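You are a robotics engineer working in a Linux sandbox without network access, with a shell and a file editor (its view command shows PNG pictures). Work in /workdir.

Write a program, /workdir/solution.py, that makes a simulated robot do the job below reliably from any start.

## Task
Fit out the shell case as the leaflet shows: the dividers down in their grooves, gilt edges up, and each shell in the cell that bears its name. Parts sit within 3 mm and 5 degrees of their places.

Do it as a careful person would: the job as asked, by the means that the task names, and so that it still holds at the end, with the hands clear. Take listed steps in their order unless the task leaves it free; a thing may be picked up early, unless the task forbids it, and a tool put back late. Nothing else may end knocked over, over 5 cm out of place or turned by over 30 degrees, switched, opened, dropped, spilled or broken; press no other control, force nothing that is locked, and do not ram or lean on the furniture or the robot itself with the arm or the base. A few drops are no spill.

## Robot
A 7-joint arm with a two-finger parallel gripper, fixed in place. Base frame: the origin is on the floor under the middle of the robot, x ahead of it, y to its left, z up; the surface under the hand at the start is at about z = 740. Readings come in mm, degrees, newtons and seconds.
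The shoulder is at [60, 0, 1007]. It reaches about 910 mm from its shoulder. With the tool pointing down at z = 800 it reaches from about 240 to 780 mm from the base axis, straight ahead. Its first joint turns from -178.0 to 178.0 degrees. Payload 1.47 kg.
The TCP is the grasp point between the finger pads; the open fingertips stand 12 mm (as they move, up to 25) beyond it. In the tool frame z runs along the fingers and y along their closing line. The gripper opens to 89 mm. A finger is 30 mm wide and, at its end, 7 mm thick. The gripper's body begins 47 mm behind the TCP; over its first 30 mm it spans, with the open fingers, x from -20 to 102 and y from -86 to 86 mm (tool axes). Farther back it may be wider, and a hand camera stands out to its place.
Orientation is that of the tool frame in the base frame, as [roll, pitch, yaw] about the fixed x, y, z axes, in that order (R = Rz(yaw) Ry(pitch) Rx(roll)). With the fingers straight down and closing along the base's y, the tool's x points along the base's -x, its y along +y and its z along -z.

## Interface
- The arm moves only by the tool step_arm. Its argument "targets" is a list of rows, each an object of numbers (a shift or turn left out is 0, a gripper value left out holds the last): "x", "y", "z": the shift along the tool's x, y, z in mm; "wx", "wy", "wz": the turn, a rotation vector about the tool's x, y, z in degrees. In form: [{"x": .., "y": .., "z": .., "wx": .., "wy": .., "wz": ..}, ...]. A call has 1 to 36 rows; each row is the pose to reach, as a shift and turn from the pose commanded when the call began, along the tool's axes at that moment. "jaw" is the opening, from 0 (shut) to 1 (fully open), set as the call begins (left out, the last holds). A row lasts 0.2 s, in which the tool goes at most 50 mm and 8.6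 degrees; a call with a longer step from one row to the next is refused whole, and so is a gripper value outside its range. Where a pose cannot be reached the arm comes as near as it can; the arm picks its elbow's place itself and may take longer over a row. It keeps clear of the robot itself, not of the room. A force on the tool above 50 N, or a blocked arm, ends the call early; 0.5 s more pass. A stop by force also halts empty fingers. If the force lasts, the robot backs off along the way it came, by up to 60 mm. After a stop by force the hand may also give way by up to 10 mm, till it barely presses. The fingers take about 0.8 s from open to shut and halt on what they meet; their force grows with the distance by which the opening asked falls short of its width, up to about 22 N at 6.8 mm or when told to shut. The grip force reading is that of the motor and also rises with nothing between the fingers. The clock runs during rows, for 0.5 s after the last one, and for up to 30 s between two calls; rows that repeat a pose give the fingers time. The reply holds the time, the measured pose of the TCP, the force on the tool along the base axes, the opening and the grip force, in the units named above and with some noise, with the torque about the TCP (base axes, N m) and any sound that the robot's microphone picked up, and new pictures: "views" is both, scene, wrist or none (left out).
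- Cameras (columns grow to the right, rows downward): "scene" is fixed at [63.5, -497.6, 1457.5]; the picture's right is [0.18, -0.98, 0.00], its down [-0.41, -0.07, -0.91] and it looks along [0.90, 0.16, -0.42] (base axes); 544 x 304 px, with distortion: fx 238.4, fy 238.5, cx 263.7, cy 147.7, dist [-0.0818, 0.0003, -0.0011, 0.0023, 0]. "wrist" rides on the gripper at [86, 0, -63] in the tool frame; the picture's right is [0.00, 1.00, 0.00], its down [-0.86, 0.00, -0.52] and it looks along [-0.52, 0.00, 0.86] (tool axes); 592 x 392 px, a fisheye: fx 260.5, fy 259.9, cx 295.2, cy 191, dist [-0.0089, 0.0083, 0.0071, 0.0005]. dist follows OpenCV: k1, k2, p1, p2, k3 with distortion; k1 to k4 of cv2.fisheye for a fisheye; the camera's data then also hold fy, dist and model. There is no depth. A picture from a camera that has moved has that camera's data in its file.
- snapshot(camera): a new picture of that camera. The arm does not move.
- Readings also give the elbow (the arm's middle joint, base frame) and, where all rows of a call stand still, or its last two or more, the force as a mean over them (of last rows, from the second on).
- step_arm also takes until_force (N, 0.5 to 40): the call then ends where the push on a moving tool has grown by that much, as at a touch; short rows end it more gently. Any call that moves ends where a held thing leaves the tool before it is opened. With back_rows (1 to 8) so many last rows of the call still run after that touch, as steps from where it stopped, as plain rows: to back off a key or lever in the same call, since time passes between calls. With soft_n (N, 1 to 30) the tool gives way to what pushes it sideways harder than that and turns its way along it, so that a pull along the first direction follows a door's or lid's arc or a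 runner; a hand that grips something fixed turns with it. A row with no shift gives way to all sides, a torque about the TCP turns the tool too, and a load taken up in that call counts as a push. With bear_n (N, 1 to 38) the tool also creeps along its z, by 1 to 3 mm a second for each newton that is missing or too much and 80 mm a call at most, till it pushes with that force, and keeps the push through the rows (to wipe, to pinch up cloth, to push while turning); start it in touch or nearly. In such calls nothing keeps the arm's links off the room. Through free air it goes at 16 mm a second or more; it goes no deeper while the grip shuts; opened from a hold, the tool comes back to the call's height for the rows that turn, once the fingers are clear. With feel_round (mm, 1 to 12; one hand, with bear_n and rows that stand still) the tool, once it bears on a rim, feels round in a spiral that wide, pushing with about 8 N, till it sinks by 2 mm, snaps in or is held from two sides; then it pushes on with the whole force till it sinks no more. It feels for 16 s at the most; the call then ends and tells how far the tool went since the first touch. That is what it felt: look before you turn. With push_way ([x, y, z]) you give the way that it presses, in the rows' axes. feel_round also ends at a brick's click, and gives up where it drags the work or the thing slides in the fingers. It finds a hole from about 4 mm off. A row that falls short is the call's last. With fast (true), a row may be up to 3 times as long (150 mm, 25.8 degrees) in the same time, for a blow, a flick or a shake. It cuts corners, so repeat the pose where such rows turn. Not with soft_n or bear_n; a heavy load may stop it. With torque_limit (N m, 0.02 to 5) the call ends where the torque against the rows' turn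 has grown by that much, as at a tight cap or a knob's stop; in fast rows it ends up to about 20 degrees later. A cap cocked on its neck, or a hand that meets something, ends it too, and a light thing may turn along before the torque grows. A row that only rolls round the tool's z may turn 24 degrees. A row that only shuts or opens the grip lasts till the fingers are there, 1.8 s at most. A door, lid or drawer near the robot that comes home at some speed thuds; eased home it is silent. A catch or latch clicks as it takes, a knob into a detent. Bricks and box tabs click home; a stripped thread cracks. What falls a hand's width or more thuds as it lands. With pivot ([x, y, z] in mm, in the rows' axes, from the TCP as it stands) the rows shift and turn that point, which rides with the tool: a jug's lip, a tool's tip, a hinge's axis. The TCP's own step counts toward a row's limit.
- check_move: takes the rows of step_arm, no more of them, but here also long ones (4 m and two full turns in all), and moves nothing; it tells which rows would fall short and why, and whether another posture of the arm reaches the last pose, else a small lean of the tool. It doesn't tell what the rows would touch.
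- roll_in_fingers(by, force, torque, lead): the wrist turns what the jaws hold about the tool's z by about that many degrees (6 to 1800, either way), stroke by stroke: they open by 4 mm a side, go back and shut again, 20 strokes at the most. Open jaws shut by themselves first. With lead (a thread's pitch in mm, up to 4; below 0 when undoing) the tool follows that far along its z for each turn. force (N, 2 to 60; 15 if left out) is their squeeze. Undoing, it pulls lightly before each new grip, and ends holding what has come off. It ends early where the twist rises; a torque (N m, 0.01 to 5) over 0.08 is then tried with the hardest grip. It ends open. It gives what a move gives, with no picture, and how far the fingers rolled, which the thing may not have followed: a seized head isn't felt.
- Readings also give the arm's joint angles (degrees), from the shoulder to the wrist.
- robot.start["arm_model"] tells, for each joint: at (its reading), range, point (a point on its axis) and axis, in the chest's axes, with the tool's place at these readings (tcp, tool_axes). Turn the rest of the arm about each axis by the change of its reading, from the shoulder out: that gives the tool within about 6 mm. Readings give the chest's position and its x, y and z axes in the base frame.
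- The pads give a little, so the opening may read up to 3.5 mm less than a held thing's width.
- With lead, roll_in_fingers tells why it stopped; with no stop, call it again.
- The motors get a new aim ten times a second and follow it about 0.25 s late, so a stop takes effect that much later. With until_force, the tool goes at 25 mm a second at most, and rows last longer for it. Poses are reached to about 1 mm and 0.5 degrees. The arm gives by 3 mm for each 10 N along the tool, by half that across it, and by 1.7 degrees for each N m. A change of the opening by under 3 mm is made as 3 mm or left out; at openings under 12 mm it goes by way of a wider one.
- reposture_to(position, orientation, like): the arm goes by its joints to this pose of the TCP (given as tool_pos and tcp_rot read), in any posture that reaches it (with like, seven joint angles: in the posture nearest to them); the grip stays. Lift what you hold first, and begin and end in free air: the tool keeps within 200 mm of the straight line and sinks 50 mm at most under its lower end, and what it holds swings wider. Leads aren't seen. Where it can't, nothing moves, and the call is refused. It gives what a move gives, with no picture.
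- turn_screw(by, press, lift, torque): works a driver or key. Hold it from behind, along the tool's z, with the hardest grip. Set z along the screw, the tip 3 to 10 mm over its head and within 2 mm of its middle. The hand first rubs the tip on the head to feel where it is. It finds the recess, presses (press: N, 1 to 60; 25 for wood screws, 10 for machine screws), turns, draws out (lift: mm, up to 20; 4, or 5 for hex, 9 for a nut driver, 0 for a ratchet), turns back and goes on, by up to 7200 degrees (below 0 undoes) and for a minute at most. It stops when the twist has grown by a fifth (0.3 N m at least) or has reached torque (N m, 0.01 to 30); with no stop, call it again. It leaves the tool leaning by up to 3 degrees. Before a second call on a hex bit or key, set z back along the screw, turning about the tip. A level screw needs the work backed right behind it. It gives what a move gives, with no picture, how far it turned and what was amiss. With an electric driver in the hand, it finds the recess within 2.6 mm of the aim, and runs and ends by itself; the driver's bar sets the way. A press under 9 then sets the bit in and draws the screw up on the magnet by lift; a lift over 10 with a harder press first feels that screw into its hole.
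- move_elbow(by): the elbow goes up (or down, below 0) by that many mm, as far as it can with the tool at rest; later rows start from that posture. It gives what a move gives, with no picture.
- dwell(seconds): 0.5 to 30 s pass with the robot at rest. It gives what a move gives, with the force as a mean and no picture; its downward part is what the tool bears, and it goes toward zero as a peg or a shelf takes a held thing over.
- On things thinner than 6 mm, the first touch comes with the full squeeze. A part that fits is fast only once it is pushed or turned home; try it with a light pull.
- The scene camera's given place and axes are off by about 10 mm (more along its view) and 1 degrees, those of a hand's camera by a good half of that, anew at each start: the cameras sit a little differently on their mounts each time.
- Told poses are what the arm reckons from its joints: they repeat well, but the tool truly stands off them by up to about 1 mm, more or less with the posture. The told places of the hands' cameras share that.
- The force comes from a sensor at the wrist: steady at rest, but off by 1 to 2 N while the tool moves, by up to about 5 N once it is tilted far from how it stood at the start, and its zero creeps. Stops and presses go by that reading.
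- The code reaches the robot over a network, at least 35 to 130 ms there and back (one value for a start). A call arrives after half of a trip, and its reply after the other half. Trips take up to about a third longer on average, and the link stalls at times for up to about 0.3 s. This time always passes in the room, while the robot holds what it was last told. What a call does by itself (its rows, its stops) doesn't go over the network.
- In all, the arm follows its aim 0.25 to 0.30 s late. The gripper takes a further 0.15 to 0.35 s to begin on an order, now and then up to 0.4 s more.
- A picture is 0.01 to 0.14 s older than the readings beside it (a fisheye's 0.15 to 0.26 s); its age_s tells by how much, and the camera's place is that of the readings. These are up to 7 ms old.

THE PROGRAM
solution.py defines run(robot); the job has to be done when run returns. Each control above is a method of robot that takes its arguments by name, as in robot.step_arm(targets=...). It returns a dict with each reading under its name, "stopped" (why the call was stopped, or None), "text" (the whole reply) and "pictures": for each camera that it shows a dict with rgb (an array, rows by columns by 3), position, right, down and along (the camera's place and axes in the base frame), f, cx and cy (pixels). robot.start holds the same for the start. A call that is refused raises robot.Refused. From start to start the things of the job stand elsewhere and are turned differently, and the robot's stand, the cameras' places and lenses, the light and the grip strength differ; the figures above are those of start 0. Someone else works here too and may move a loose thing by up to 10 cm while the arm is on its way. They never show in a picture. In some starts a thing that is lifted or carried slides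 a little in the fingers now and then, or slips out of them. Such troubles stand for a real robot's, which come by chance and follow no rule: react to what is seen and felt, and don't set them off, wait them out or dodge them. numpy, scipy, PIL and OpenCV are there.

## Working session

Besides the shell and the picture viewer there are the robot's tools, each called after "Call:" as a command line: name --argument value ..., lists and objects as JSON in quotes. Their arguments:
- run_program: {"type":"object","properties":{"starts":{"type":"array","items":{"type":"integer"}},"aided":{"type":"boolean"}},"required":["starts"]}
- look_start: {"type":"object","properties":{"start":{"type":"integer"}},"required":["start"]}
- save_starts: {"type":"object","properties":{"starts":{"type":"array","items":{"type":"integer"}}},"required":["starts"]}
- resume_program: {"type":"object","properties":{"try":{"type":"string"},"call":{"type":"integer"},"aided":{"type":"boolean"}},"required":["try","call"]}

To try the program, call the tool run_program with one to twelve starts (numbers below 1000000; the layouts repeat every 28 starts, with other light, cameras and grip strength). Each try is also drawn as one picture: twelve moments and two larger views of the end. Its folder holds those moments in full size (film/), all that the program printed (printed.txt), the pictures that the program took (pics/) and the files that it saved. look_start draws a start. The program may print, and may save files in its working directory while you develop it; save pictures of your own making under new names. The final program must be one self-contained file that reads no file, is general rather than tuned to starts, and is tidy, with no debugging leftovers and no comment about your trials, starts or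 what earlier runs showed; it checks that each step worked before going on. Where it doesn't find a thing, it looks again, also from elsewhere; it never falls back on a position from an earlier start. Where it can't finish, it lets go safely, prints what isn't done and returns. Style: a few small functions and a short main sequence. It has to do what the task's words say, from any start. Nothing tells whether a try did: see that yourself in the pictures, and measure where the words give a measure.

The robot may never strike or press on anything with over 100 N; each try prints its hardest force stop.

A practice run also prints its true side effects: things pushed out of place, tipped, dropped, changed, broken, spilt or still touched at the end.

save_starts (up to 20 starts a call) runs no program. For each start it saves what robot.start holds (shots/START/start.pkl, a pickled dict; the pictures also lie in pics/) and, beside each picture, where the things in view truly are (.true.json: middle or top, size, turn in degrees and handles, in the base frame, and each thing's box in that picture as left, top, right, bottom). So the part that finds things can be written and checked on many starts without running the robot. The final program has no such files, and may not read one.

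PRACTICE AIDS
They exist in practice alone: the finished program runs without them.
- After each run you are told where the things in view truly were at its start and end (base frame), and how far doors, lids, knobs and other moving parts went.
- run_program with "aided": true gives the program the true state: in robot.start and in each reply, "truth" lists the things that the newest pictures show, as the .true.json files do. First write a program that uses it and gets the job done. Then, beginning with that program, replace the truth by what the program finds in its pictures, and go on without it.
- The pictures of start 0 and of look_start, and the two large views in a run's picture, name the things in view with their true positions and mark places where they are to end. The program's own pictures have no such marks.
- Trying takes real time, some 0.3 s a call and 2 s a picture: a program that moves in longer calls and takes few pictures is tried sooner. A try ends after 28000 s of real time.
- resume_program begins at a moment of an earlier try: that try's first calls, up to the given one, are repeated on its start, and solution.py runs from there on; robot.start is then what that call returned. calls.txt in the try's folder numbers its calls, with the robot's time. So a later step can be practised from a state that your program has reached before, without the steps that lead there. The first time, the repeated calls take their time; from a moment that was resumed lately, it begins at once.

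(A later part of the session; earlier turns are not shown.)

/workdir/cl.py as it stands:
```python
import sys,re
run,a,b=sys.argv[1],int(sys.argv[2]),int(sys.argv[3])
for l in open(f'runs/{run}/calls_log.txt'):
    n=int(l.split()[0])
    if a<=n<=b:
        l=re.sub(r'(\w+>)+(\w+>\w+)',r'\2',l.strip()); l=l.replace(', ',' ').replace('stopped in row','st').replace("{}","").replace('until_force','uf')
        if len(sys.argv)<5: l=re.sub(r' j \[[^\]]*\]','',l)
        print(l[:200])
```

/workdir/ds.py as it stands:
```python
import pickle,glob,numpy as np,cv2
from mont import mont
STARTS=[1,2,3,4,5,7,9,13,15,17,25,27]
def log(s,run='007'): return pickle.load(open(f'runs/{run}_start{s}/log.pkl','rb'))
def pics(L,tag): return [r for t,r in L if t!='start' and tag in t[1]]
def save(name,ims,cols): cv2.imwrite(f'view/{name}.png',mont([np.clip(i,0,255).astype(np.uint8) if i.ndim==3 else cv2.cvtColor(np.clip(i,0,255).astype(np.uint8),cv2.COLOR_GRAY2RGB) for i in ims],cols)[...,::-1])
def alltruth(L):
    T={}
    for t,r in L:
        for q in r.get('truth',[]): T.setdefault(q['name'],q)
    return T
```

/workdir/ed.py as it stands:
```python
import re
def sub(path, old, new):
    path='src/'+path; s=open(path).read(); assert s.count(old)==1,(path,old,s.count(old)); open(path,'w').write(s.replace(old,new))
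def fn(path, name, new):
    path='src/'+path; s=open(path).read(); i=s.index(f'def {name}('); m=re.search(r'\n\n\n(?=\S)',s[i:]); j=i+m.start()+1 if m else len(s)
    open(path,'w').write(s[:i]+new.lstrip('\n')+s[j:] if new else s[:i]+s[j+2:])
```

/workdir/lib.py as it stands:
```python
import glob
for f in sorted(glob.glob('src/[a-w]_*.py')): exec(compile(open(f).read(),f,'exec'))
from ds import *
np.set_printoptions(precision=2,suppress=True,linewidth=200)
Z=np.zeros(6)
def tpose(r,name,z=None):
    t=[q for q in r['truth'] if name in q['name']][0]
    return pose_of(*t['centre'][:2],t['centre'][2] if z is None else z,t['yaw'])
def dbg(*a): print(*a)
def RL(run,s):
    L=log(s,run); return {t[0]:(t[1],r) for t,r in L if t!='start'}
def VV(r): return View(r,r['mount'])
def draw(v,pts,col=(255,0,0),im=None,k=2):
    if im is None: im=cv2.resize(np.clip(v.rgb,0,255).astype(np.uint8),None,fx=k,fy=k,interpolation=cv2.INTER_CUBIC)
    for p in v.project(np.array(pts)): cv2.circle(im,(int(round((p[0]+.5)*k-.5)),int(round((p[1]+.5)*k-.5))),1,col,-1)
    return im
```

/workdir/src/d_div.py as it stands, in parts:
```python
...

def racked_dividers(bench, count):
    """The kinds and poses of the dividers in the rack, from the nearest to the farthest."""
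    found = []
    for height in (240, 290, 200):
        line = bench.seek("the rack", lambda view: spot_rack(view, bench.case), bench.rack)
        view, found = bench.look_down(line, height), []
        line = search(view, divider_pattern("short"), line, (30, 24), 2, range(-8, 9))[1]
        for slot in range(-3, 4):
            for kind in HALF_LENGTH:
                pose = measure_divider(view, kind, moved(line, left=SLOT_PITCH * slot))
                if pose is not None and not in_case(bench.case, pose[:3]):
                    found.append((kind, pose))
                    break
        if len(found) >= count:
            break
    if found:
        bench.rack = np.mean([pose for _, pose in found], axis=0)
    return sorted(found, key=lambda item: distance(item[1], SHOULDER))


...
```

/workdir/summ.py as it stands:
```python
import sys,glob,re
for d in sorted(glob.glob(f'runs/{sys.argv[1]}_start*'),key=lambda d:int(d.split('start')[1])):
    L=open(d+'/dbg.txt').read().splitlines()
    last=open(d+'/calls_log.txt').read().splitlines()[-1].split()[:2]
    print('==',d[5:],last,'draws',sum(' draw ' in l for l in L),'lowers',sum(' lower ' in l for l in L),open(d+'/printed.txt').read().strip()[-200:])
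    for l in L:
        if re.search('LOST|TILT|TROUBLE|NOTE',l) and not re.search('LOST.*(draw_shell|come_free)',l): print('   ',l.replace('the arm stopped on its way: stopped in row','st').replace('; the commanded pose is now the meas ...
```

Call:
run_program --starts '[114,116,118,119,120,121,122,123,124,126,128,129]' --aided true

```text
start 114: the program ran to its end; ended at 1639 s after 1043 calls; force stops 0; side effects: none; picture: runs/027_start114/film.png
truly, at the start (base frame, mm): shell case middle [625.0, 142.0, 757.0], turned -170.0 degrees; long divider middle [548.0, 547.0, 760.0], turned 18.0 degrees; long divider middle [562.0, 501.0, 760.0], turned 18.0 degrees; short divider middle [577.0, 455.0, 760.0], turned 18.0 degrees; short divider middle [592.0, 410.0, 760.0], turned 18.0 degrees; small scallop shell middle [311.0, 7.0, 747.0], turned -125.0 degrees; small whelk shell middle [485.0, -270.0, 753.0], turned 30.0 degrees; small cockle shell middle [538.0, -41.0, 750.0], turned 31.0 degrees; small cowrie shell middle [351.0, 102.0, 750.0], turned 43.0 degrees; small red starfish middle [699.0, -137.0, 747.0], turned 157.0 degrees; small moon snail shell middle [717.0, -44.0, 750.0], turned -50.0 degrees; small turret shell middle [571.0, -154.0, 749.0], turned 20.0 degrees; small urchin shell middle [377.0, -206.0, 751.0], turned -112.0 degrees; small olive shell middle [422.0, 161.0, 750.0], turned 124.0 degrees
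truly, at the end (base frame, mm): shell case middle [625.0, 143.0, 757.0], turned -170.0 degrees; long divider middle [632.0, 110.0, 760.0], turned 10.0 degrees; long divider middle [619.0, 178.0, 760.0], turned 10.0 degrees; short divider middle [586.0, 137.0, 760.0], turned 100.0 degrees; short divider middle [666.0, 151.0, 760.0], turned 100.0 degrees; small scallop shell middle [717.0, 95.0, 753.0], turned -171.0 degrees; small whelk shell middle [697.0, 230.0, 759.0], turned 8.0 degrees; small cockle shell middle [557.0, 66.0, 756.0], turned -169.0 degrees; small cowrie shell middle [704.0, 162.0, 756.0], turned -170.0 degrees; small red starfish middle [625.0, 146.0, 753.0], turned -169.0 degrees; small moon snail shell middle [545.0, 132.0, 756.0], turned -168.0 degrees; small turret shell middle [571.0, -154.0, 749.0], turned 20.0 degrees; small urchin shell middle [612.0, 215.0, 757.0], turned -169.0 degrees; small olive shell middle [533.0, 201.0, 756.0], turned -169.0 degrees; shell case leaflet middle [909.0, 211.0, 873.0], turned -88.0 degrees; divider block middle [570.0, 475.0, 747.0], turned 19.0 degrees
Not done: ['the turret does not go into its cell', 'the whelk is not to be seen']

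start 116: the program ran to its end; ended at 2788 s after 1737 calls; force stops 0; side effects: none; picture: runs/027_start116/film.png
truly, at the start (base frame, mm): shell case middle [596.0, 304.0, 757.0], turned -92.0 degrees; long divider middle [602.0, 646.0, 760.0], turned -32.0 degrees; long divider middle [577.0, 605.0, 760.0], turned -32.0 degrees; short divider middle [552.0, 564.0, 760.0], turned -32.0 degrees; short divider middle [527.0, 523.0, 760.0], turned -32.0 degrees; small scallop shell middle [349.0, -36.0, 747.0], turned 134.0 degrees; small whelk shell middle [540.0, 136.0, 753.0], turned 171.0 degrees; small cockle shell middle [761.0, 15.0, 750.0], turned -138.0 degrees; small cowrie shell middle [364.0, 79.0, 750.0], turned -135.0 degrees; small red starfish middle [718.0, 116.0, 747.0], turned -45.0 degrees; small moon snail shell middle [496.0, 72.0, 750.0], turned -105.0 degrees; small turret shell middle [679.0, -57.0, 749.0], turned 173.0 degrees; small urchin shell middle [580.0, 65.0, 751.0], turned 79.0 degrees; small olive shell middle [428.0, 213.0, 750.0], turned 91.0 degrees
truly, at the end (base frame, mm): shell case middle [592.0, 303.0, 757.0], turned -91.0 degrees; long divider middle [627.0, 302.0, 760.0], turned 89.0 degrees; long divider middle [558.0, 304.0, 760.0], turned 89.0 degrees; short divider middle [592.0, 263.0, 760.0], turned -1.0 degrees; short divider middle [594.0, 343.0, 760.0], turned -1.0 degrees; small scallop shell middle [662.0, 392.0, 753.0], turned -75.0 degrees; small whelk shell middle [659.0, 302.0, 759.0], turned -91.0 degrees; small cockle shell middle [657.0, 220.0, 756.0], turned -90.0 degrees; small cowrie shell middle [537.0, 309.0, 756.0], turned -94.0 degrees; small red starfish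 middle [588.0, 301.0, 753.0], turned -91.0 degrees; small moon snail shell middle [587.0, 222.0, 756.0], turned -90.0 degrees; small turret shell middle [522.0, 386.0, 755.0], turned -91.0 degrees; small urchin shell middle [581.0, 67.0, 751.0], turned 80.0 degrees; small olive shell middle [518.0, 224.0, 756.0], turned -91.0 degrees; divider block middle [569.0, 582.0, 747.0], turned -30.0 degrees; shell case leaflet middle [892.0, 308.0, 873.0], turned -91.0 degrees
Not done: ['the scallop is not to be seen', 'the cowrie is not to be seen', 'the urchin does not go into its cell']

start 118: the program ran to its end; ended at 249 s after 168 calls; force stops 0; side effects: none; picture: runs/027_start118/film.png
truly, at the start (base frame, mm): shell case middle [597.0, 209.0, 757.0], turned -89.0 degrees; long divider middle [503.0, 546.0, 760.0], turned 8.0 degrees; long divider middle [510.0, 498.0, 760.0], turned 8.0 degrees; short divider middle [516.0, 451.0, 760.0], turned 8.0 degrees; short divider middle [523.0, 403.0, 760.0], turned 8.0 degrees; small scallop shell middle [746.0, -13.0, 747.0], turned 5.0 degrees; small whelk shell middle [493.0, -15.0, 753.0], turned -108.0 degrees; small cockle shell middle [642.0, 0.0, 750.0], turned 114.0 degrees; small cowrie shell middle [547.0, -190.0, 750.0], turned -142.0 degrees; small red starfish middle [769.0, 229.0, 747.0], turned 125.0 degrees; small moon snail shell middle [590.0, -109.0, 750.0], turned -139.0 degrees; small turret shell middle [566.0, -18.0, 749.0], turned 78.0 degrees; small urchin shell middle [413.0, -128.0, 751.0], turned 166.0 degrees; small olive shell middle [670.0, -238.0, 750.0], turned -139.0 degrees
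truly, at the end (base frame, mm): shell case middle [597.0, 209.0, 757.0], turned -89.0 degrees; long divider middle [503.0, 546.0, 760.0], turned 8.0 degrees; long divider middle [510.0, 498.0, 760.0], turned 8.0 degrees; short divider middle [516.0, 451.0, 760.0], turned 8.0 degrees; short divider middle [523.0, 403.0, 760.0], turned 8.0 degrees; small scallop shell middle [746.0, -13.0, 747.0], turned 5.0 degrees; small whelk shell middle [493.0, -15.0, 753.0], turned -108.0 degrees; small cockle shell middle [642.0, 0.0, 750.0], turned 114.0 degrees; small cowrie shell middle [547.0, -190.0, 750.0], turned -142.0 degrees; small red starfish middle [769.0, 229.0, 747.0], turned 125.0 degrees; small moon snail shell middle [590.0, -109.0, 750.0], turned -139.0 degrees; small turret shell middle [566.0, -18.0, 749.0], turned 78.0 degrees; small urchin shell middle [413.0, -128.0, 751.0], turned 166.0 degrees; small olive shell middle [670.0, -238.0, 750.0], turned -139.0 degrees; divider block middle [513.0, 474.0, 747.0], turned 8.0 degrees; shell case leaflet middle [933.0, 129.0, 873.0], turned -90.0 degrees
Not done: the rack is not to be seen

start 119: the program ran to its end; ended at 1066 s after 691 calls; force stops 0; side effects: none; picture: runs/027_start119/film.png
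truly, at the start (base frame, mm): shell case middle [605.0, 0.0, 757.0], turned -90.0 degrees; long divider middle [553.0, 331.0, 760.0], turned 8.0 degrees; long divider middle [560.0, 283.0, 760.0], turned 8.0 degrees; short divider middle [567.0, 236.0, 760.0], turned 8.0 degrees; short divider middle [574.0, 188.0, 760.0], turned 8.0 degrees; small scallop shell middle [830.0, -319.0, 747.0], turned -6.0 degrees; small whelk shell middle [630.0, -299.0, 753.0], turned 5.0 degrees; small cockle shell middle [795.0, -186.0, 750.0], turned 119.0 degrees; small cowrie shell middle [399.0, -282.0, 750.0], turned -137.0 degrees; small red starfish middle [679.0, -204.0, 747.0], turned 78.0 degrees; small moon snail shell middle [759.0, -388.0, 750.0], turned -11.0 degrees; small turret shell middle [425.0, -83.0, 749.0], turned -41.0 degrees; small urchin shell middle [562.0, -360.0, 751.0], turned -156.0 degrees; small olive shell middle [772.0, -87.0, 750.0], turned -34.0 degrees
truly, at the end (base frame, mm): shell case middle [604.0, 0.0, 757.0], turned -90.0 degrees; long divider middle [638.0, 0.0, 760.0], turned -90.0 degrees; long divider middle [569.0, 0.0, 760.0], turned -90.0 degrees; short divider middle [604.0, -40.0, 760.0], turned 0.0 degrees; short divider middle [604.0, 40.0, 760.0], turned 0.0 degrees; small scallop shell middle [669.0, 82.0, 753.0], turned -88.0 degrees; small whelk shell middle [671.0, 0.0, 759.0], turned -89.0 degrees; small cockle shell middle [669.0, -80.0, 756.0], turned -90.0 degrees; small cowrie shell middle [600.0, 81.0, 756.0], turned -89.0 degrees; small red starfish middle [601.0, 0.0, 753.0], turned -89.0 degrees; small moon snail shell middle [600.0, -81.0, 756.0], turned -89.0 degrees; small turret shell middle [530.0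, 80.0, 755.0], turned -90.0 degrees; small urchin shell middle [531.0, 0.0, 757.0], turned -90.0 degrees; small olive shell middle [531.0, -83.0, 756.0], turned -90.0 degrees; divider block middle [563.0, 259.0, 747.0], turned 8.0 degrees; shell case leaflet middle [955.0, -54.0, 873.0], turned -91.0 degrees
Done.

start 120: the program ran to its end; ended at 980 s after 633 calls; force stops 0; side effects: none; picture: runs/027_start120/film.png
truly, at the start (base frame, mm): shell case middle [430.0, 340.0, 757.0], turned -90.0 degrees; long divider middle [460.0, 663.0, 760.0], turned -4.0 degrees; long divider middle [457.0, 615.0, 760.0], turned -4.0 degrees; short divider middle [453.0, 567.0, 760.0], turned -4.0 degrees; short divider middle [449.0, 519.0, 760.0], turned -4.0 degrees; small scallop shell middle [458.0, 95.0, 747.0], turned -31.0 degrees; small whelk shell middle [760.0, 66.0, 753.0], turned -169.0 degrees; small cockle shell middle [436.0, -62.0, 750.0], turned 135.0 degrees; small cowrie shell middle [364.0, 51.0, 750.0], turned -122.0 degrees; small red starfish middle [634.0, -53.0, 747.0], turned -98.0 degrees; small moon snail shell middle [627.0, 50.0, 750.0], turned 130.0 degrees; small turret shell middle [604.0, 319.0, 749.0], turned -3.0 degrees; small urchin shell middle [670.0, 128.0, 751.0], turned 171.0 degrees; small olive shell middle [661.0, 229.0, 750.0], turned -146.0 degrees
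truly, at the end (base frame, mm): shell case middle [428.0, 340.0, 757.0], turned -89.0 degrees; long divider middle [462.0, 340.0, 760.0], turned 91.0 degrees; long divider middle [393.0, 340.0, 760.0], turned 91.0 degrees; short divider middle [428.0, 299.0, 760.0], turned 1.0 degrees; short divider middle [428.0, 381.0, 760.0], turned 0.0 degrees; small scallop shell middle [492.0, 422.0, 753.0], turned -88.0 degrees; small whelk shell middle [494.0, 341.0, 759.0], turned -89.0 degrees; small cockle shell middle [494.0, 259.0, 756.0], turned -90.0 degrees; small cowrie shell middle [424.0, 420.0, 756.0], turned -92.0 degrees; small red starfish middle [426.0, 341.0, 753.0], turned -88.0 degrees; small moon snail shell middle [425.0, 259.0, 756.0], turned -89.0 degrees; small turret shell middle [354.0, 420.0, 755.0], turned -90.0 degrees; small urchin shell middle [356.0, 339.0, 757.0], turned -89.0 degrees; small olive shell middle [356.0, 257.0, 756.0], turned -91.0 degrees; divider block middle [454.0, 589.0, 747.0], turned -4.0 degrees
Done.

start 121: the program ran to its end; ended at 1634 s after 938 calls; force stops 0; side effects: none; picture: runs/027_start121/film.png
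truly, at the start (base frame, mm): shell case middle [541.0, 297.0, 757.0], turned -97.0 degrees; long divider middle [505.0, 659.0, 760.0], turned 4.0 degrees; long divider middle [508.0, 611.0, 760.0], turned 4.0 degrees; short divider middle [512.0, 563.0, 760.0], turned 4.0 degrees; short divider middle [515.0, 515.0, 760.0], turned 4.0 degrees; small scallop shell middle [728.0, 305.0, 747.0], turned -166.0 degrees; small whelk shell middle [326.0, -125.0, 753.0], turned 5.0 degrees; small cockle shell middle [536.0, -38.0, 750.0], turned 157.0 degrees; small cowrie shell middle [721.0, -121.0, 750.0], turned 121.0 degrees; small red starfish middle [455.0, 8.0, 747.0], turned -106.0 degrees; small moon snail shell middle [727.0, 145.0, 750.0], turned 61.0 degrees; small turret shell middle [713.0, 41.0, 749.0], turned 101.0 degrees; small urchin shell middle [553.0, 105.0, 751.0], turned 61.0 degrees; small olive shell middle [622.0, -92.0, 750.0], turned 26.0 degrees
truly, at the end (base frame, mm): shell case middle [536.0, 297.0, 757.0], turned -96.0 degrees; long divider middle [570.0, 294.0, 760.0], turned 84.0 degrees; long divider middle [502.0, 301.0, 760.0], turned 84.0 degrees; short divider middle [532.0, 258.0, 760.0], turned -6.0 degrees; short divider middle [540.0, 338.0, 760.0], turned -6.0 degrees; small scallop shell middle [609.0, 373.0, 753.0], turned -95.0 degrees; small whelk shell middle [602.0, 290.0, 759.0], turned -95.0 degrees; small cockle shell middle [592.0, 210.0, 756.0], turned -97.0 degrees; small cowrie shell middle [540.0, 378.0, 756.0], turned -104.0 degrees; small red starfish middle [534.0, 299.0, 753.0], turned -96.0 degrees; small moon snail shell middle [522.0, 218.0, 756.0], turned -95.0 degrees; small turret shell middle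 [472.0, 387.0, 755.0], turned -96.0 degrees; small urchin shell middle [465.0, 305.0, 757.0], turned -96.0 degrees; small olive shell middle [454.0, 225.0, 756.0], turned -94.0 degrees; divider block middle [510.0, 587.0, 747.0], turned 4.0 degrees; shell case leaflet middle [909.0, 312.0, 873.0], turned -89.0 degrees
Not done: ['the cowrie does not stay in its place']

start 122: the program ran to its end; ended at 1532 s after 1007 calls; force stops 0; side effects: none; picture: runs/027_start122/film.png
truly, at the start (base frame, mm): shell case middle [555.0, 250.0, 757.0], turned -90.0 degrees; long divider middle [474.0, 612.0, 760.0], turned -6.0 degrees; long divider middle [469.0, 565.0, 760.0], turned -6.0 degrees; short divider middle [464.0, 517.0, 760.0], turned -6.0 degrees; short divider middle [458.0, 469.0, 760.0], turned -6.0 degrees; small scallop shell middle [624.0, -9.0, 747.0], turned -47.0 degrees; small whelk shell middle [505.0, 68.0, 753.0], turned -92.0 degrees; small cockle shell middle [422.0, -198.0, 750.0], turned -83.0 degrees; small cowrie shell middle [432.0, -58.0, 750.0], turned 138.0 degrees; small red starfish middle [733.0, 108.0, 747.0], turned 36.0 degrees; small moon snail shell middle [744.0, -14.0, 750.0], turned 153.0 degrees; small turret shell middle [583.0, -188.0, 749.0], turned 42.0 degrees; small urchin shell middle [306.0, 148.0, 751.0], turned 96.0 degrees; small olive shell middle [492.0, -155.0, 750.0], turned -11.0 degrees
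truly, at the end (base frame, mm): shell case middle [554.0, 249.0, 757.0], turned -90.0 degrees; long divider middle [588.0, 249.0, 760.0], turned 90.0 degrees; long divider middle [519.0, 250.0, 760.0], turned 90.0 degrees; short divider middle [554.0, 209.0, 760.0], turned 0.0 degrees; short divider middle [554.0, 290.0, 760.0], turned 0.0 degrees; small scallop shell middle [621.0, 331.0, 753.0], turned -88.0 degrees; small whelk shell middle [621.0, 248.0, 759.0], turned -90.0 degrees; small cockle shell middle [619.0, 168.0, 756.0], turned -89.0 degrees; small cowrie shell middle [559.0, 246.0, 756.0], turned -122.0 degrees; small red starfish middle [550.0, 250.0, 773.0], turned -90.0 degrees; small moon snail shell middle [549.0, 168.0, 756.0], turned -90.0 degrees; small turret shell middle [481.0, 330.0, 755.0], turned -90.0 degrees; small urchin shell middle [481.0, 249.0, 757.0], turned -90.0 degrees; small olive shell middle [480.0, 168.0, 756.0], turned -91.0 degrees; divider block middle [466.0, 541.0, 747.0], turned -6.0 degrees; shell case leaflet middle [908.0, 345.0, 873.0], turned -88.0 degrees
Not done: ['the cowrie is not to be seen', 'the starfish is not to be seen']

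start 123: the program ran to its end; ended at 1081 s after 704 calls; force stops 0; side effects: none; picture: runs/027_start123/film.png
truly, at the start (base frame, mm): shell case middle [552.0, 139.0, 757.0], turned -89.0 degrees; long divider middle [538.0, 483.0, 760.0], turned -12.0 degrees; long divider middle [528.0, 436.0, 760.0], turned -12.0 degrees; short divider middle [519.0, 389.0, 760.0], turned -12.0 degrees; short divider middle [509.0, 342.0, 760.0], turned -12.0 degrees; small scallop shell middle [403.0, -186.0, 747.0], turned -81.0 degrees; small whelk shell middle [744.0, 248.0, 753.0], turned -128.0 degrees; small cockle shell middle [724.0, 37.0, 750.0], turned -146.0 degrees; small cowrie shell middle [517.0, -72.0, 750.0], turned 28.0 degrees; small red starfish middle [623.0, -137.0, 747.0], turned -140.0 degrees; small moon snail shell middle [593.0, -254.0, 750.0], turned 92.0 degrees; small turret shell middle [739.0, -38.0, 749.0], turned 13.0 degrees; small urchin shell middle [744.0, -134.0, 751.0], turned 132.0 degrees; small olive shell middle [375.0, 177.0, 750.0], turned 15.0 degrees
truly, at the end (base frame, mm): shell case middle [546.0, 139.0, 757.0], turned -88.0 degrees; long divider middle [580.0, 141.0, 760.0], turned 92.0 degrees; long divider middle [512.0, 138.0, 760.0], turned 92.0 degrees; short divider middle [548.0, 99.0, 760.0], turned 2.0 degrees; short divider middle [545.0, 180.0, 760.0], turned 2.0 degrees; small scallop shell middle [608.0, 222.0, 753.0], turned -89.0 degrees; small whelk shell middle [613.0, 141.0, 759.0], turned -88.0 degrees; small cockle shell middle [615.0, 60.0, 756.0], turned -88.0 degrees; small cowrie shell middle [540.0, 220.0, 756.0], turned -89.0 degrees; small red starfish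 middle [543.0, 139.0, 753.0], turned -88.0 degrees; small moon snail shell middle [544.0, 59.0, 756.0], turned -86.0 degrees; small turret shell middle [471.0, 219.0, 755.0], turned -89.0 degrees; small urchin shell middle [474.0, 137.0, 757.0], turned -88.0 degrees; small olive shell middle [476.0, 56.0, 756.0], turned -88.0 degrees; divider block middle [523.0, 413.0, 747.0], turned -12.0 degrees; shell case leaflet middle [896.0, 168.0, 873.0], turned -88.0 degrees
Done.

start 124: the program ran to its end; ended at 1070 s after 692 calls; force stops 0; side effects: none; picture: runs/027_start124/film.png
truly, at the start (base frame, mm): shell case middle [516.0, 120.0, 757.0], turned -101.0 degrees; long divider middle [509.0, 491.0, 760.0], turned -19.0 degrees; long divider middle [494.0, 445.0, 760.0], turned -19.0 degrees; short divider middle [478.0, 400.0, 760.0], turned -19.0 degrees; short divider middle [463.0, 355.0, 760.0], turned -19.0 degrees; small scallop shell middle [689.0, -206.0, 747.0], turned 5.0 degrees; small whelk shell middle [685.0, -118.0, 753.0], turned 67.0 degrees; small cockle shell middle [729.0, 197.0, 750.0], turned -122.0 degrees; small cowrie shell middle [512.0, -206.0, 750.0], turned -150.0 degrees; small red starfish middle [270.0, -81.0, 747.0], turned -163.0 degrees; small moon snail shell middle [715.0, 27.0, 750.0], turned 154.0 degrees; small turret shell middle [366.0, -239.0, 749.0], turned -156.0 degrees; small urchin shell middle [484.0, -117.0, 751.0], turned 105.0 degrees; small olive shell middle [591.0, -120.0, 750.0], turned -97.0 degrees; divider block middle [486.0, 423.0, 747.0], turned -19.0 degrees
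truly, at the end (base frame, mm): shell case middle [515.0, 120.0, 757.0], turned -101.0 degrees; long divider middle [550.0, 114.0, 760.0], turned 79.0 degrees; long divider middle [481.0, 127.0, 760.0], turned 79.0 degrees; short divider middle [508.0, 81.0, 760.0], turned -11.0 degrees; short divider middle [523.0, 160.0, 760.0], turned 169.0 degrees; small scallop shell middle [595.0, 188.0, 753.0], turned -100.0 degrees; small whelk shell middle [581.0, 107.0, 759.0], turned -101.0 degrees; small cockle shell middle [565.0, 28.0, 756.0], turned -100.0 degrees; small cowrie shell middle [527.0, 200.0, 756.0], turned -101.0 degrees; small red starfish middle [270.0, -79.0, 747.0], turned -174.0 degrees; small moon snail shell middle [497.0, 41.0, 756.0], turned -101.0 degrees; small turret shell middle [459.0, 213.0, 755.0], turned -101.0 degrees; small urchin shell middle [445.0, 133.0, 757.0], turned -101.0 degrees; small olive shell middle [428.0, 54.0, 756.0], turned -101.0 degrees; divider block middle [487.0, 426.0, 747.0], turned -19.0 degrees
Not done: ['the arm stopped on its way: stopped in row 3: the held thing left the tool; the commanded pose is now the measured one']

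start 126: the program ran to its end; ended at 1233 s after 754 calls; force stops 0; side effects: none; picture: runs/027_start126/film.png
truly, at the start (base frame, mm): shell case middle [546.0, 155.0, 757.0], turned -94.0 degrees; long divider middle [474.0, 495.0, 760.0], turned 28.0 degrees; long divider middle [496.0, 453.0, 760.0], turned 28.0 degrees; short divider middle [519.0, 410.0, 760.0], turned 28.0 degrees; short divider middle [541.0, 368.0, 760.0], turned 28.0 degrees; small scallop shell middle [339.0, -148.0, 747.0], turned 105.0 degrees; small whelk shell middle [636.0, -44.0, 753.0], turned -100.0 degrees; small cockle shell middle [351.0, -9.0, 750.0], turned -146.0 degrees; small cowrie shell middle [501.0, -216.0, 750.0], turned 82.0 degrees; small red starfish middle [822.0, -128.0, 747.0], turned 60.0 degrees; small moon snail shell middle [612.0, -265.0, 750.0], turned 78.0 degrees; small turret shell middle [537.0, -115.0, 749.0], turned -56.0 degrees; small urchin shell middle [425.0, -28.0, 751.0], turned 3.0 degrees; small olive shell middle [658.0, -186.0, 750.0], turned -23.0 degrees
truly, at the end (base frame, mm): shell case middle [542.0, 155.0, 757.0], turned -93.0 degrees; long divider middle [576.0, 153.0, 760.0], turned 87.0 degrees; long divider middle [507.0, 157.0, 760.0], turned 87.0 degrees; short divider middle [539.0, 115.0, 760.0], turned -3.0 degrees; short divider middle [544.0, 196.0, 760.0], turned 176.0 degrees; small scallop shell middle [611.0, 231.0, 753.0], turned -93.0 degrees; small whelk shell middle [608.0, 151.0, 759.0], turned -94.0 degrees; small cockle shell middle [602.0, 70.0, 756.0], turned -93.0 degrees; small cowrie shell middle [543.0, 235.0, 756.0], turned -94.0 degrees; small red starfish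 middle [539.0, 155.0, 753.0], turned -94.0 degrees; small moon snail shell middle [533.0, 75.0, 756.0], turned -92.0 degrees; small turret shell middle [475.0, 239.0, 755.0], turned -93.0 degrees; small urchin shell middle [469.0, 159.0, 757.0], turned -93.0 degrees; small olive shell middle [464.0, 78.0, 756.0], turned -93.0 degrees; divider block middle [507.0, 432.0, 747.0], turned 28.0 degrees; shell case leaflet middle [846.0, 175.0, 873.0], turned -84.0 degrees
Done.

start 128: the program ran to its end; ended at 1203 s after 780 calls; force stops 0; side effects: none; picture: runs/027_start128/film.png
truly, at the start (base frame, mm): shell case middle [605.0, 150.0, 757.0], turned -90.0 degrees; long divider middle [557.0, 509.0, 760.0], turned -18.0 degrees; long divider middle [543.0, 464.0, 760.0], turned -18.0 degrees; short divider middle [528.0, 418.0, 760.0], turned -18.0 degrees; short divider middle [514.0, 372.0, 760.0], turned -18.0 degrees; small scallop shell middle [519.0, -127.0, 747.0], turned 41.0 degrees; small whelk shell middle [810.0, -62.0, 753.0], turned 150.0 degrees; small cockle shell middle [394.0, 170.0, 750.0], turned -138.0 degrees; small cowrie shell middle [806.0, -145.0, 750.0], turned -35.0 degrees; small red starfish middle [608.0, -106.0, 747.0], turned 56.0 degrees; small moon snail shell middle [565.0, -238.0, 750.0], turned -115.0 degrees; small turret shell middle [732.0, -63.0, 749.0], turned -98.0 degrees; small urchin shell middle [707.0, -207.0, 751.0], turned -55.0 degrees; small olive shell middle [635.0, -243.0, 750.0], turned 13.0 degrees
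truly, at the end (base frame, mm): shell case middle [604.0, 150.0, 757.0], turned -90.0 degrees; long divider middle [638.0, 150.0, 760.0], turned 90.0 degrees; long divider middle [569.0, 150.0, 760.0], turned 90.0 degrees; short divider middle [604.0, 109.0, 760.0], turned 0.0 degrees; short divider middle [604.0, 191.0, 760.0], turned 0.0 degrees; small scallop shell middle [668.0, 231.0, 753.0], turned -91.0 degrees; small whelk shell middle [670.0, 150.0, 759.0], turned -90.0 degrees; small cockle shell middle [668.0, 68.0, 756.0], turned -90.0 degrees; small cowrie shell middle [588.0, 235.0, 758.0], turned -134.0 degrees; small red starfish middle [601.0, 150.0, 753.0], turned -90.0 degrees; small moon snail shell middle [601.0, 69.0, 756.0], turned -89.0 degrees; small turret shell middle [531.0, 232.0, 755.0], turned -90.0 degrees; small urchin shell middle [532.0, 149.0, 757.0], turned -89.0 degrees; small olive shell middle [530.0, 68.0, 756.0], turned -90.0 degrees; divider block middle [536.0, 441.0, 747.0], turned -18.0 degrees; shell case leaflet middle [907.0, 211.0, 873.0], turned -97.0 degrees
Not done: ['the cowrie is not to be seen']

start 129: the program ran to its end; ended at 1111 s after 733 calls; force stops 0; side effects: none; picture: runs/027_start129/film.png
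truly, at the start (base frame, mm): shell case middle [560.0, 146.0, 757.0], turned -88.0 degrees; long divider middle [505.0, 494.0, 760.0], turned 26.0 degrees; long divider middle [526.0, 451.0, 760.0], turned 26.0 degrees; short divider middle [547.0, 408.0, 760.0], turned 26.0 degrees; short divider middle [568.0, 365.0, 760.0], turned 26.0 degrees; small scallop shell middle [275.0, 98.0, 747.0], turned -64.0 degrees; small whelk shell middle [739.0, 207.0, 753.0], turned 81.0 degrees; small cockle shell middle [435.0, -242.0, 750.0], turned -145.0 degrees; small cowrie shell middle [625.0, -126.0, 750.0], turned 67.0 degrees; small red starfish middle [741.0, -56.0, 747.0], turned 154.0 degrees; small moon snail shell middle [746.0, 39.0, 750.0], turned 72.0 degrees; small turret shell middle [465.0, -75.0, 749.0], turned -144.0 degrees; small urchin shell middle [543.0, -49.0, 751.0], turned -37.0 degrees; small olive shell middle [263.0, -44.0, 750.0], turned 80.0 degrees; divider block middle [537.0, 429.0, 747.0], turned 26.0 degrees
truly, at the end (base frame, mm): shell case middle [560.0, 145.0, 757.0], turned -88.0 degrees; long divider middle [594.0, 146.0, 760.0], turned 92.0 degrees; long divider middle [525.0, 144.0, 760.0], turned 92.0 degrees; short divider middle [561.0, 105.0, 760.0], turned 2.0 degrees; short divider middle [558.0, 186.0, 760.0], turned 2.0 degrees; small scallop shell middle [622.0, 229.0, 753.0], turned -87.0 degrees; small whelk shell middle [626.0, 147.0, 759.0], turned -88.0 degrees; small cockle shell middle [627.0, 66.0, 756.0], turned -88.0 degrees; small cowrie shell middle [554.0, 225.0, 756.0], turned -90.0 degrees; small red starfish middle [556.0, 145.0, 753.0], turned -88.0 degrees; small moon snail shell middle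 [557.0, 65.0, 756.0], turned -88.0 degrees; small turret shell middle [484.0, 225.0, 755.0], turned -87.0 degrees; small urchin shell middle [487.0, 143.0, 757.0], turned -88.0 degrees; small olive shell middle [489.0, 63.0, 756.0], turned -88.0 degrees; divider block middle [535.0, 433.0, 747.0], turned 25.0 degrees; shell case leaflet middle [904.0, 106.0, 873.0], turned -88.0 degrees
Done.
```

```bash
cd /workdir; python summ.py 027 | cut -c1-140
```

```text
== 027_start114 ['1043', '1638.9'] draws 3 lowers 20 Not done: ['the turret does not go into its cell', 'the whelk is not to be seen']
    138 TILT short divider [576.0, 372.0, 834.0] 40.0 13
    168 TROUBLE the divider does not go into its groove
    329 TILT small whelk shell [570.0, 129.0, 874.0] 12.0 15
    369 TILT small cowrie shell [565.0, 126.0, 869.0] -166.0 15
    643 TROUBLE the whelk is not to be seen
    711 TROUBLE the whelk is not to be seen
    791 TROUBLE the turret does not go into its cell
    840 TILT small turret shell [570.0, 129.0, 870.0] -167.0 15
    853 TROUBLE the turret does not go into its cell
    966 TROUBLE the whelk is not to be seen
    1034 TROUBLE the whelk is not to be seen
== 027_start116 ['1737', '2788.1'] draws 9 lowers 28 Not done: ['the scallop is not to be seen', 'the cowrie is not to be seen', 'the urchin
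    71 TILT long divider [564.0, 565.0, 842.0] 36.0 18
    216 TROUBLE the divider does not go into its groove
    365 TROUBLE the scallop does not go into its cell
    411 LOST 662.5 place_shell>lay_in_cell>travel [491.3 153.1 812.7 -74.3  10.3   0. ] gap 44.8
    411 TROUBLE st 8: the held thing left the tool
    511 TROUBLE the cowrie does not stay in its place
    513 LOST 850.2 attempt>let_go>travel [530.3 304.3 847.1 -55.1  -0.    0.2] gap 22.0
    513 TILT small cowrie shell [537.0, 308.0, 757.0] -94.0 172
    514 TILT small cowrie shell [537.0, 309.0, 756.0] -94.0 178
    515 TILT small cowrie shell [537.0, 309.0, 756.0] -94.0 180
    583 TROUBLE the cowrie is not to be seen
    720 TROUBLE the urchin does not go into its cell
    768 TROUBLE the urchin does not go into its cell
    835 TROUBLE the moon snail does not go into its cell
    880 TROUBLE the moon snail does not go into its cell
    971 TILT small scallop shell [549.0, 279.0, 859.0] -61.0 15
    976 TROUBLE the scallop does not go into its cell
    1029 TROUBLE the scallop does not go into its cell
    1105 TROUBLE the cowrie is not to be seen
    1173 TROUBLE the cowrie is not to be seen
    1228 TROUBLE the urchin does not go into its cell
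    1276 TROUBLE the urchin does not go into its cell
    1400 LOST 2274.8 place_shell>lay_in_cell>travel [665.6 384.9 811.6  -0.7   9.9  -0.1] gap 44.8
    1400 TROUBLE st 9: the held thing left the tool
    1467 TROUBLE the scallop is not to be seen
    1535 TROUBLE the cowrie is not to be seen
    1603 TROUBLE the cowrie is not to be seen
    1658 TROUBLE the urchin does not go into its cell
    1706 TROUBLE the urchin does not go into its cell
== 027_start118 ['168', '249.1'] draws 0 lowers 0 Not done: the rack is not to be seen
    72 TROUBLE there is no long divider in the rack
    124 TROUBLE the rack is not to be seen
    164 TROUBLE the rack is not to be seen
== 027_start119 ['691', '1066.1'] draws 3 lowers 4 Done.
    303 TILT small scallop shell [757.0, -295.0, 834.0] -22.0 20
== 027_start120 ['633', '980.4'] draws 1 lowers 25 Done.
    55 TILT long divider [457.0, 582.0, 842.0] 20.0 18
    56 TILT long divider [463.0, 417.0, 841.0] 67.0 17
    354 TILT small scallop shell [381.0, 296.0, 871.0] -48.0 15
    496 LOST 789.3 attempt>place_shell>take_shell [625.9  51.  811.6  41.1   0.1   0. ] gap 28.8
    496 TROUBLE st 5: the held thing left the tool
== 027_start121 ['938', '1634.2'] draws 26 lowers 7 Not done: ['the cowrie does not stay in its place']
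    56 TILT long divider [519.0, 567.0, 841.0] 23.0 17
    342 TROUBLE the cowrie does not stay in its place
    471 TROUBLE the cowrie does not stay in its place
    803 TROUBLE the cowrie does not stay in its place
    890 TROUBLE the cowrie does not stay in its place
== 027_start122 ['1007', '1531.7'] draws 0 lowers 15 Not done: ['the cowrie is not to be seen', 'the starfish is not to be seen']
    55 TILT long divider [500.0, 521.0, 834.0] 18.0 13
    310 LOST 483.2 place_shell>lay_in_cell>travel [534.6 272.5 814.   70.4  -0.2  -0. ] gap 21.6
    310 TILT small cowrie shell [559.0, 246.0, 757.0] -122.0 173
    310 TROUBLE st 15: the held thing left the tool
    311 TILT small cowrie shell [561.0, 246.0, 756.0] -122.0 180
    379 TROUBLE the cowrie is not to be seen
    524 TROUBLE the starfish is not to be seen
    592 TROUBLE the starfish is not to be seen
    771 TROUBLE the cowrie is not to be seen
    839 TROUBLE the cowrie is not to be seen
    918 TROUBLE the starfish is not to be seen
    984 TROUBLE the starfish is not to be seen
== 027_start123 ['704', '1081.3'] draws 11 lowers 9 Done.
    59 TILT long divider [547.0, 398.0, 834.0] 14.0 13
    356 TROUBLE the cowrie does not stay in its place
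== 027_start124 ['692', '1070.3'] draws 1 lowers 23 Not done: ['the arm stopped on its way: stopped in row 3: the held thing left the tool; 
    53 TILT long divider [517.0, 397.0, 834.0] 6.0 13
    128 TROUBLE the divider does not go into its groove
    247 LOST 380.2 fit_divider>aim_divider>travel [468.  329.9 842.9   6.   18.5   0.2] gap 0.0
    247 TILT short divider [470.0, 354.0, 760.0] -19.0 12
    247 TROUBLE st 5: the held thing left the tool
    458 LOST 729.1 attempt>place_shell>take_shell [269.5 -78.7 783.7 106.8   9.9  -0.2] gap 38.0
    458 TROUBLE st 3: the held thing left the tool
    472 LOST 750.4 attempt>place_shell>take_shell [269.8 -77.8 776.5 105.    9.6  -0.1] gap 40.8
    472 TROUBLE st 2: the held thing left the tool
    647 LOST 1013.0 attempt>place_shell>take_shell [269.7 -77.6 781.4 104.2   9.8  -0.2] gap 40.0
    647 TROUBLE st 2: the held thing left the tool
    661 LOST 1035.3 attempt>place_shell>take_shell [270.7 -77.6 783.4 101.4   9.8  -0.2] gap 41.2
    661 TROUBLE st 3: the held thing left the tool
== 027_start126 ['754', '1232.7'] draws 10 lowers 8 Done.
    60 TILT long divider [497.0, 407.0, 835.0] 42.0 12
    105 TILT long divider [497.0, 378.0, 830.0] 42.0 10
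== 027_start128 ['780', '1203.2'] draws 1 lowers 9 Not done: ['the cowrie is not to be seen']
    58 TILT long divider [574.0, 420.0, 834.0] 9.0 13
    300 LOST 485.1 attempt>place_shell>lay_in_cell [601.  236.5 815.3 -89.6  10.   -0.1] gap 21.2
    300 TILT small cowrie shell [589.0, 235.0, 759.0] -135.0 114
    300 TROUBLE st 1: the held thing left the tool
    369 TROUBLE the cowrie is not to be seen
    665 TROUBLE the cowrie is not to be seen
    733 TROUBLE the cowrie is not to be seen
== 027_start129 ['733', '1110.8'] draws 2 lowers 29 Done.
    60 TILT long divider [524.0, 405.0, 830.0] 42.0 12
    90 TROUBLE the divider does not go into its groove
    244 TROUBLE the divider does not go into its groove
    583 TILT small cockle shell [498.0, 128.0, 874.0] -73.0 15
    613 TILT small olive shell [350.0, -21.0, 816.0] 39.0 10
```

```bash
cd /workdir && grep -v "see \|pressed\|seated" runs/027_start114/dbg.txt | head -48 | cut -c1-130; python cl.py 027_start114 322 336 | cut -c1-110
```

```text
60 held [-0.4 -0.8  0.   0.7 -0.   0. ] 5.9
64   lower (0, 0) -0.0 [-0.1, 0.5, 0.4] [-0.08, -0.05, -0.05]
99 held [-0.  -0.8  0.   0.7 -0.  -0. ] 5.9
103   lower (0, 0) 0.4 [-0.8, 0.1, 0.8] [-0.01, -0.11, -0.01]
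138 TILT short divider [576.0, 372.0, 834.0] 40.0 13
142 held [-0.2 -0.7  0.   0.7 -0.  -0. ] 5.9
145   lower (0, 0) 27.9 [-1.0, 0.9, 0.0] [-0.12, -0.11, -0.08]
147   lower (0, 0) 27.8 [-0.9, 0.6, -0.4] [-0.07, -0.09, -0.08]
149   lower (0.7, 0) 28.2 [-0.2, 1.1, -0.2] [-0.11, 0.0, -0.03]
151   lower (-0.7, 0) 28.0 [-0.6, 0.8, -0.1] [-0.08, -0.04, -0.04]
153   lower (0, 0.6) 28.3 [-0.7, 0.6, -0.3] [-0.1, -0.1, -0.08]
155   lower (0, -0.6) 28.2 [-0.8, 0.7, -0.2] [-0.1, -0.06, -0.06]
157   lower (1.5, 0) 28.6 [-0.6, 1.1, 0.6] [-0.06, -0.05, -0.05]
159   lower (-1.5, 0) 27.9 [-0.5, 1.0, 0.2] [-0.07, 0.0, 0.01]
162   lower (0, 1.3) 8.8 [-0.4, 0.3, -0.3] [-0.08, -0.08, -0.06]
164   lower (0, -1.3) 9.1 [-2.8, 0.4, -0.3] [-0.11, 0.01, -0.06]
166   lower (2.5, 0) 10.4 [-1.9, -1.1, -0.4] [-0.11, -0.02, -0.08]
168   lower (-2.5, 0) 11.5 [-0.7, 3.0, -1.7] [0.07, -0.02, -0.04]
168 TROUBLE the divider does not go into its groove
204 held [-0.4 -0.8 -0.   0.7 -0.   0. ] 5.9
208   lower (0, 0) 0.6 [-0.4, 0.5, 0.3] [-0.04, -0.01, -0.02]
247 held [ 0.6 -0.6  0.   0.6 -0.  -0. ] 5.9
250   lower (0, 0) 27.5 [-0.6, 0.5, -0.6] [-0.05, -0.06, -0.06]
252   lower (0, 0) 27.3 [-0.3, 0.8, -0.6] [-0.08, -0.04, -0.06]
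254   lower (0.7, 0) 27.4 [-0.4, 0.3, -0.3] [-0.03, -0.03, -0.06]
256   lower (-0.7, 0) 25.7 [-0.6, 0.7, -1.2] [-0.04, -0.03, -0.07]
259   lower (0, 0.6) 0.5 [-0.5, 0.7, 0.5] [-0.03, -0.06, -0.07]
290 ROUND
294  restage turret
306   took turret turn 144.0 pitch 0 w 17.4 open 55.0 gap 26.5 ground -0.6 [0.0, 0.3, 0.7]
324   took turret turn 180.0 pitch 0 w 17.4 open 30.4 gap 25.7 ground -0.5 [-0.7, 0.5, -0.1]
329 TILT small whelk shell [570.0, 129.0, 874.0] 12.0 15
340   laid drop 0.0 met 1.5 [-0.7, 0.5, 0.5] 25.7
348 OFF turret [-0.9  0.5] -1.2
364   took cowrie turn 180.0 pitch 0 w 30.4 open 40.6 gap 31.6 ground 0.2 [-0.5, 0.6, -0.2]
369 TILT small cowrie shell [565.0, 126.0, 869.0] -166.0 15
383   laid drop 0.0 met 3.1 [-0.1, 0.7, 0.5] 31.6
384   unload -2.5 0.1
385   unload -2.4 0.0
386   unload -1.2 0.1
395 OFF cowrie [1.9 3.1] -0.4
399   draw turn 180 gap 24.4 30.4 h 10.7 [-0.4  0.1 -0.5] 24.3 1
408 OFF cowrie [ 1.1 -0.7] 0.4
422   took urchin turn 90.0 pitch 0 w 41.6 open 51.8 gap 40.8 ground -0.3 [-0.3, 0.8, -0.1]
428   laid drop 0.0 met 1.1 [-0.3, 0.7, 0.2] 40.8
436 OFF urchin [0.5 0. ] 0.2
452   took scallop turn 90.0 pitch 0 w 54.4 open 64.5 gap 54.8 ground -0.3 [-1.5, 0.7, 3.5]
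458   laid drop 19.7 met -0.1 [-0.3, 0.8, 0.0] 54.8
322 502.0 take_shell>feel_down [450.8 -192.2 764.4 14.2 0.1 0.0] e [0.2 -0.2 2.5 -0.0] F [-0.6 0.4 0.6] [-0.04
323 502.8 place_shell>take_shell [450.7 -192.2 767.5 14.2 0.1 -0.1] e [0.1 -0.2 0.2 -0.0] F [-0.6 0.4 -0.4] [-
324 504.2 close_on>open_to [450.7 -192.3 767.5 14.2 0.1 -0.1] e [0.1 -0.3 0.2 -0.0] F [-0.7 0.5 -0.1] [-0.08 -
325 505.8 place_shell>take_shell [450.5 -191.8 813.0 14.2 0.1 -0.1] e [-0.1 0.2 -0.3 -0.0] F [-0.6 0.7 -0.4] [
326 509.3 lay_in_cell>travel [689.3 230.8 813.8 10.7 0.2 -0.0] e [0.2 0.2 -0.2 -0.1] F [-0.4 1.0 -0.2] [-0.15 
327 510.3 lay_in_cell>look [689.3 230.3 814.0 10.7 0.2 -0.0] e [0.1 -0.4 0.1 -0.1] F [-0.5 0.6 -0.2] [-0.1 -0.
328 512.1 look_from>travel [689.6 230.9 848.4 10.7 0.2 -0.1] e [0.4 0.2 -1.6 -0.1] F [-0.4 0.3 -0.3] [-0.06 -0
329 513.8 look_from>travel [560.4 127.4 885.7 14.0 14.7 -0.0] e [-0.2 -0.2 -1.2 -0.3] F [-0.6 0.2 0.0] [-0.03 
330 515.6 look_from>look [560.7 127.3 887.0 14.1 14.8 0.0] e [0.2 -0.2 0.5 -0.1] F [-0.4 0.4 0.1] [-0.07 -0.04
331 517.5 lay_in_cell>travel [689.9 231.5 814.4 11.2 -0.2 -0.2] e [0.2 0.7 0.4 0.4] F [-0.3 0.6 -0.6] [-0.1 -0
332 518.5 lay_in_cell>look [689.9 231.4 814.5 11.1 -0.1 -0.2] e [0.2 0.4 0.4 0.2] F [-0.3 1.0 0.0] [-0.15 -0.0
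333 519.6 look_from>travel [690.4 232.0 852.3 11.1 0.1 -0.1] e [0.7 1.0 2.3 0.2] F [-0.3 0.8 0.5] [-0.12 -0.05
334 521.4 look_from>travel [560.2 127.9 887.3 14.2 15.0 0.1] e [-0.8 0.1 0.4 -0.1] F [-0.3 0.3 -0.6] [-0.04 -0
335 522.5 look_from>look [560.7 128.0 887.3 14.1 15.0 0.1] e [-0.1 0.2 0.3 -0.2] F [-0.5 0.1 -0.5] [-0.02 -0.0
336 524.4 lay_in_cell>travel [689.7 231.2 813.9 10.6 0.3 0.0] e [0.5 0.5 -0.1 -0.2] F [-0.3 0.3 -0.6] [-0.05 -
```

```bash
cd /workdir && python - <<'P'
from lib import *
ims=[]
for s,ks in ((114,(294,327)),(118,(45,)),(116,None)):
    L=RL('027',s); print(s,list(L)[:22] if s==118 else '')
    if s==118: ks=[k for k in L if 'racked_dividers' in L[k][0]][:2]
    if s==116: ks=[k for k in L if 700<k<720][-1:]+[k for k in L if k>1700][-1:]
    for k in ks:
        v=VV(L[k][1]); im=np.clip(v.rgb,0,255).astype(np.uint8).copy(); cv2.putText(im,f'{s} {k}',(4,16),0,.5,(255,255,0),1); ims.append(im)
save('a',ims,3)
P
grep "see turret\|see whelk" runs/027_start114/dbg.txt | head -5
```

```text
114 
118 [3, 7, 11, 15, 17, 20, 24, 27, 29, 32, 36, 40, 44, 48, 52, 56, 60, 64, 68, 72, 76, 78]
116 
294  see turret 0.45 0.79 [ 482.9 -271.2  740.   571.5]
317  see turret 0.45 0.78 [ 452.6 -191.5  740.   914.2]
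348  see turret 0.25 0.78 [692.8 230.1 746.7 189.6]
582  see whelk 0.0 0.0 [ 514.  -253.2  740.    16. ]
604  see whelk 0.0 0.0 [ 416.  -328.7  740.   476.9]
```

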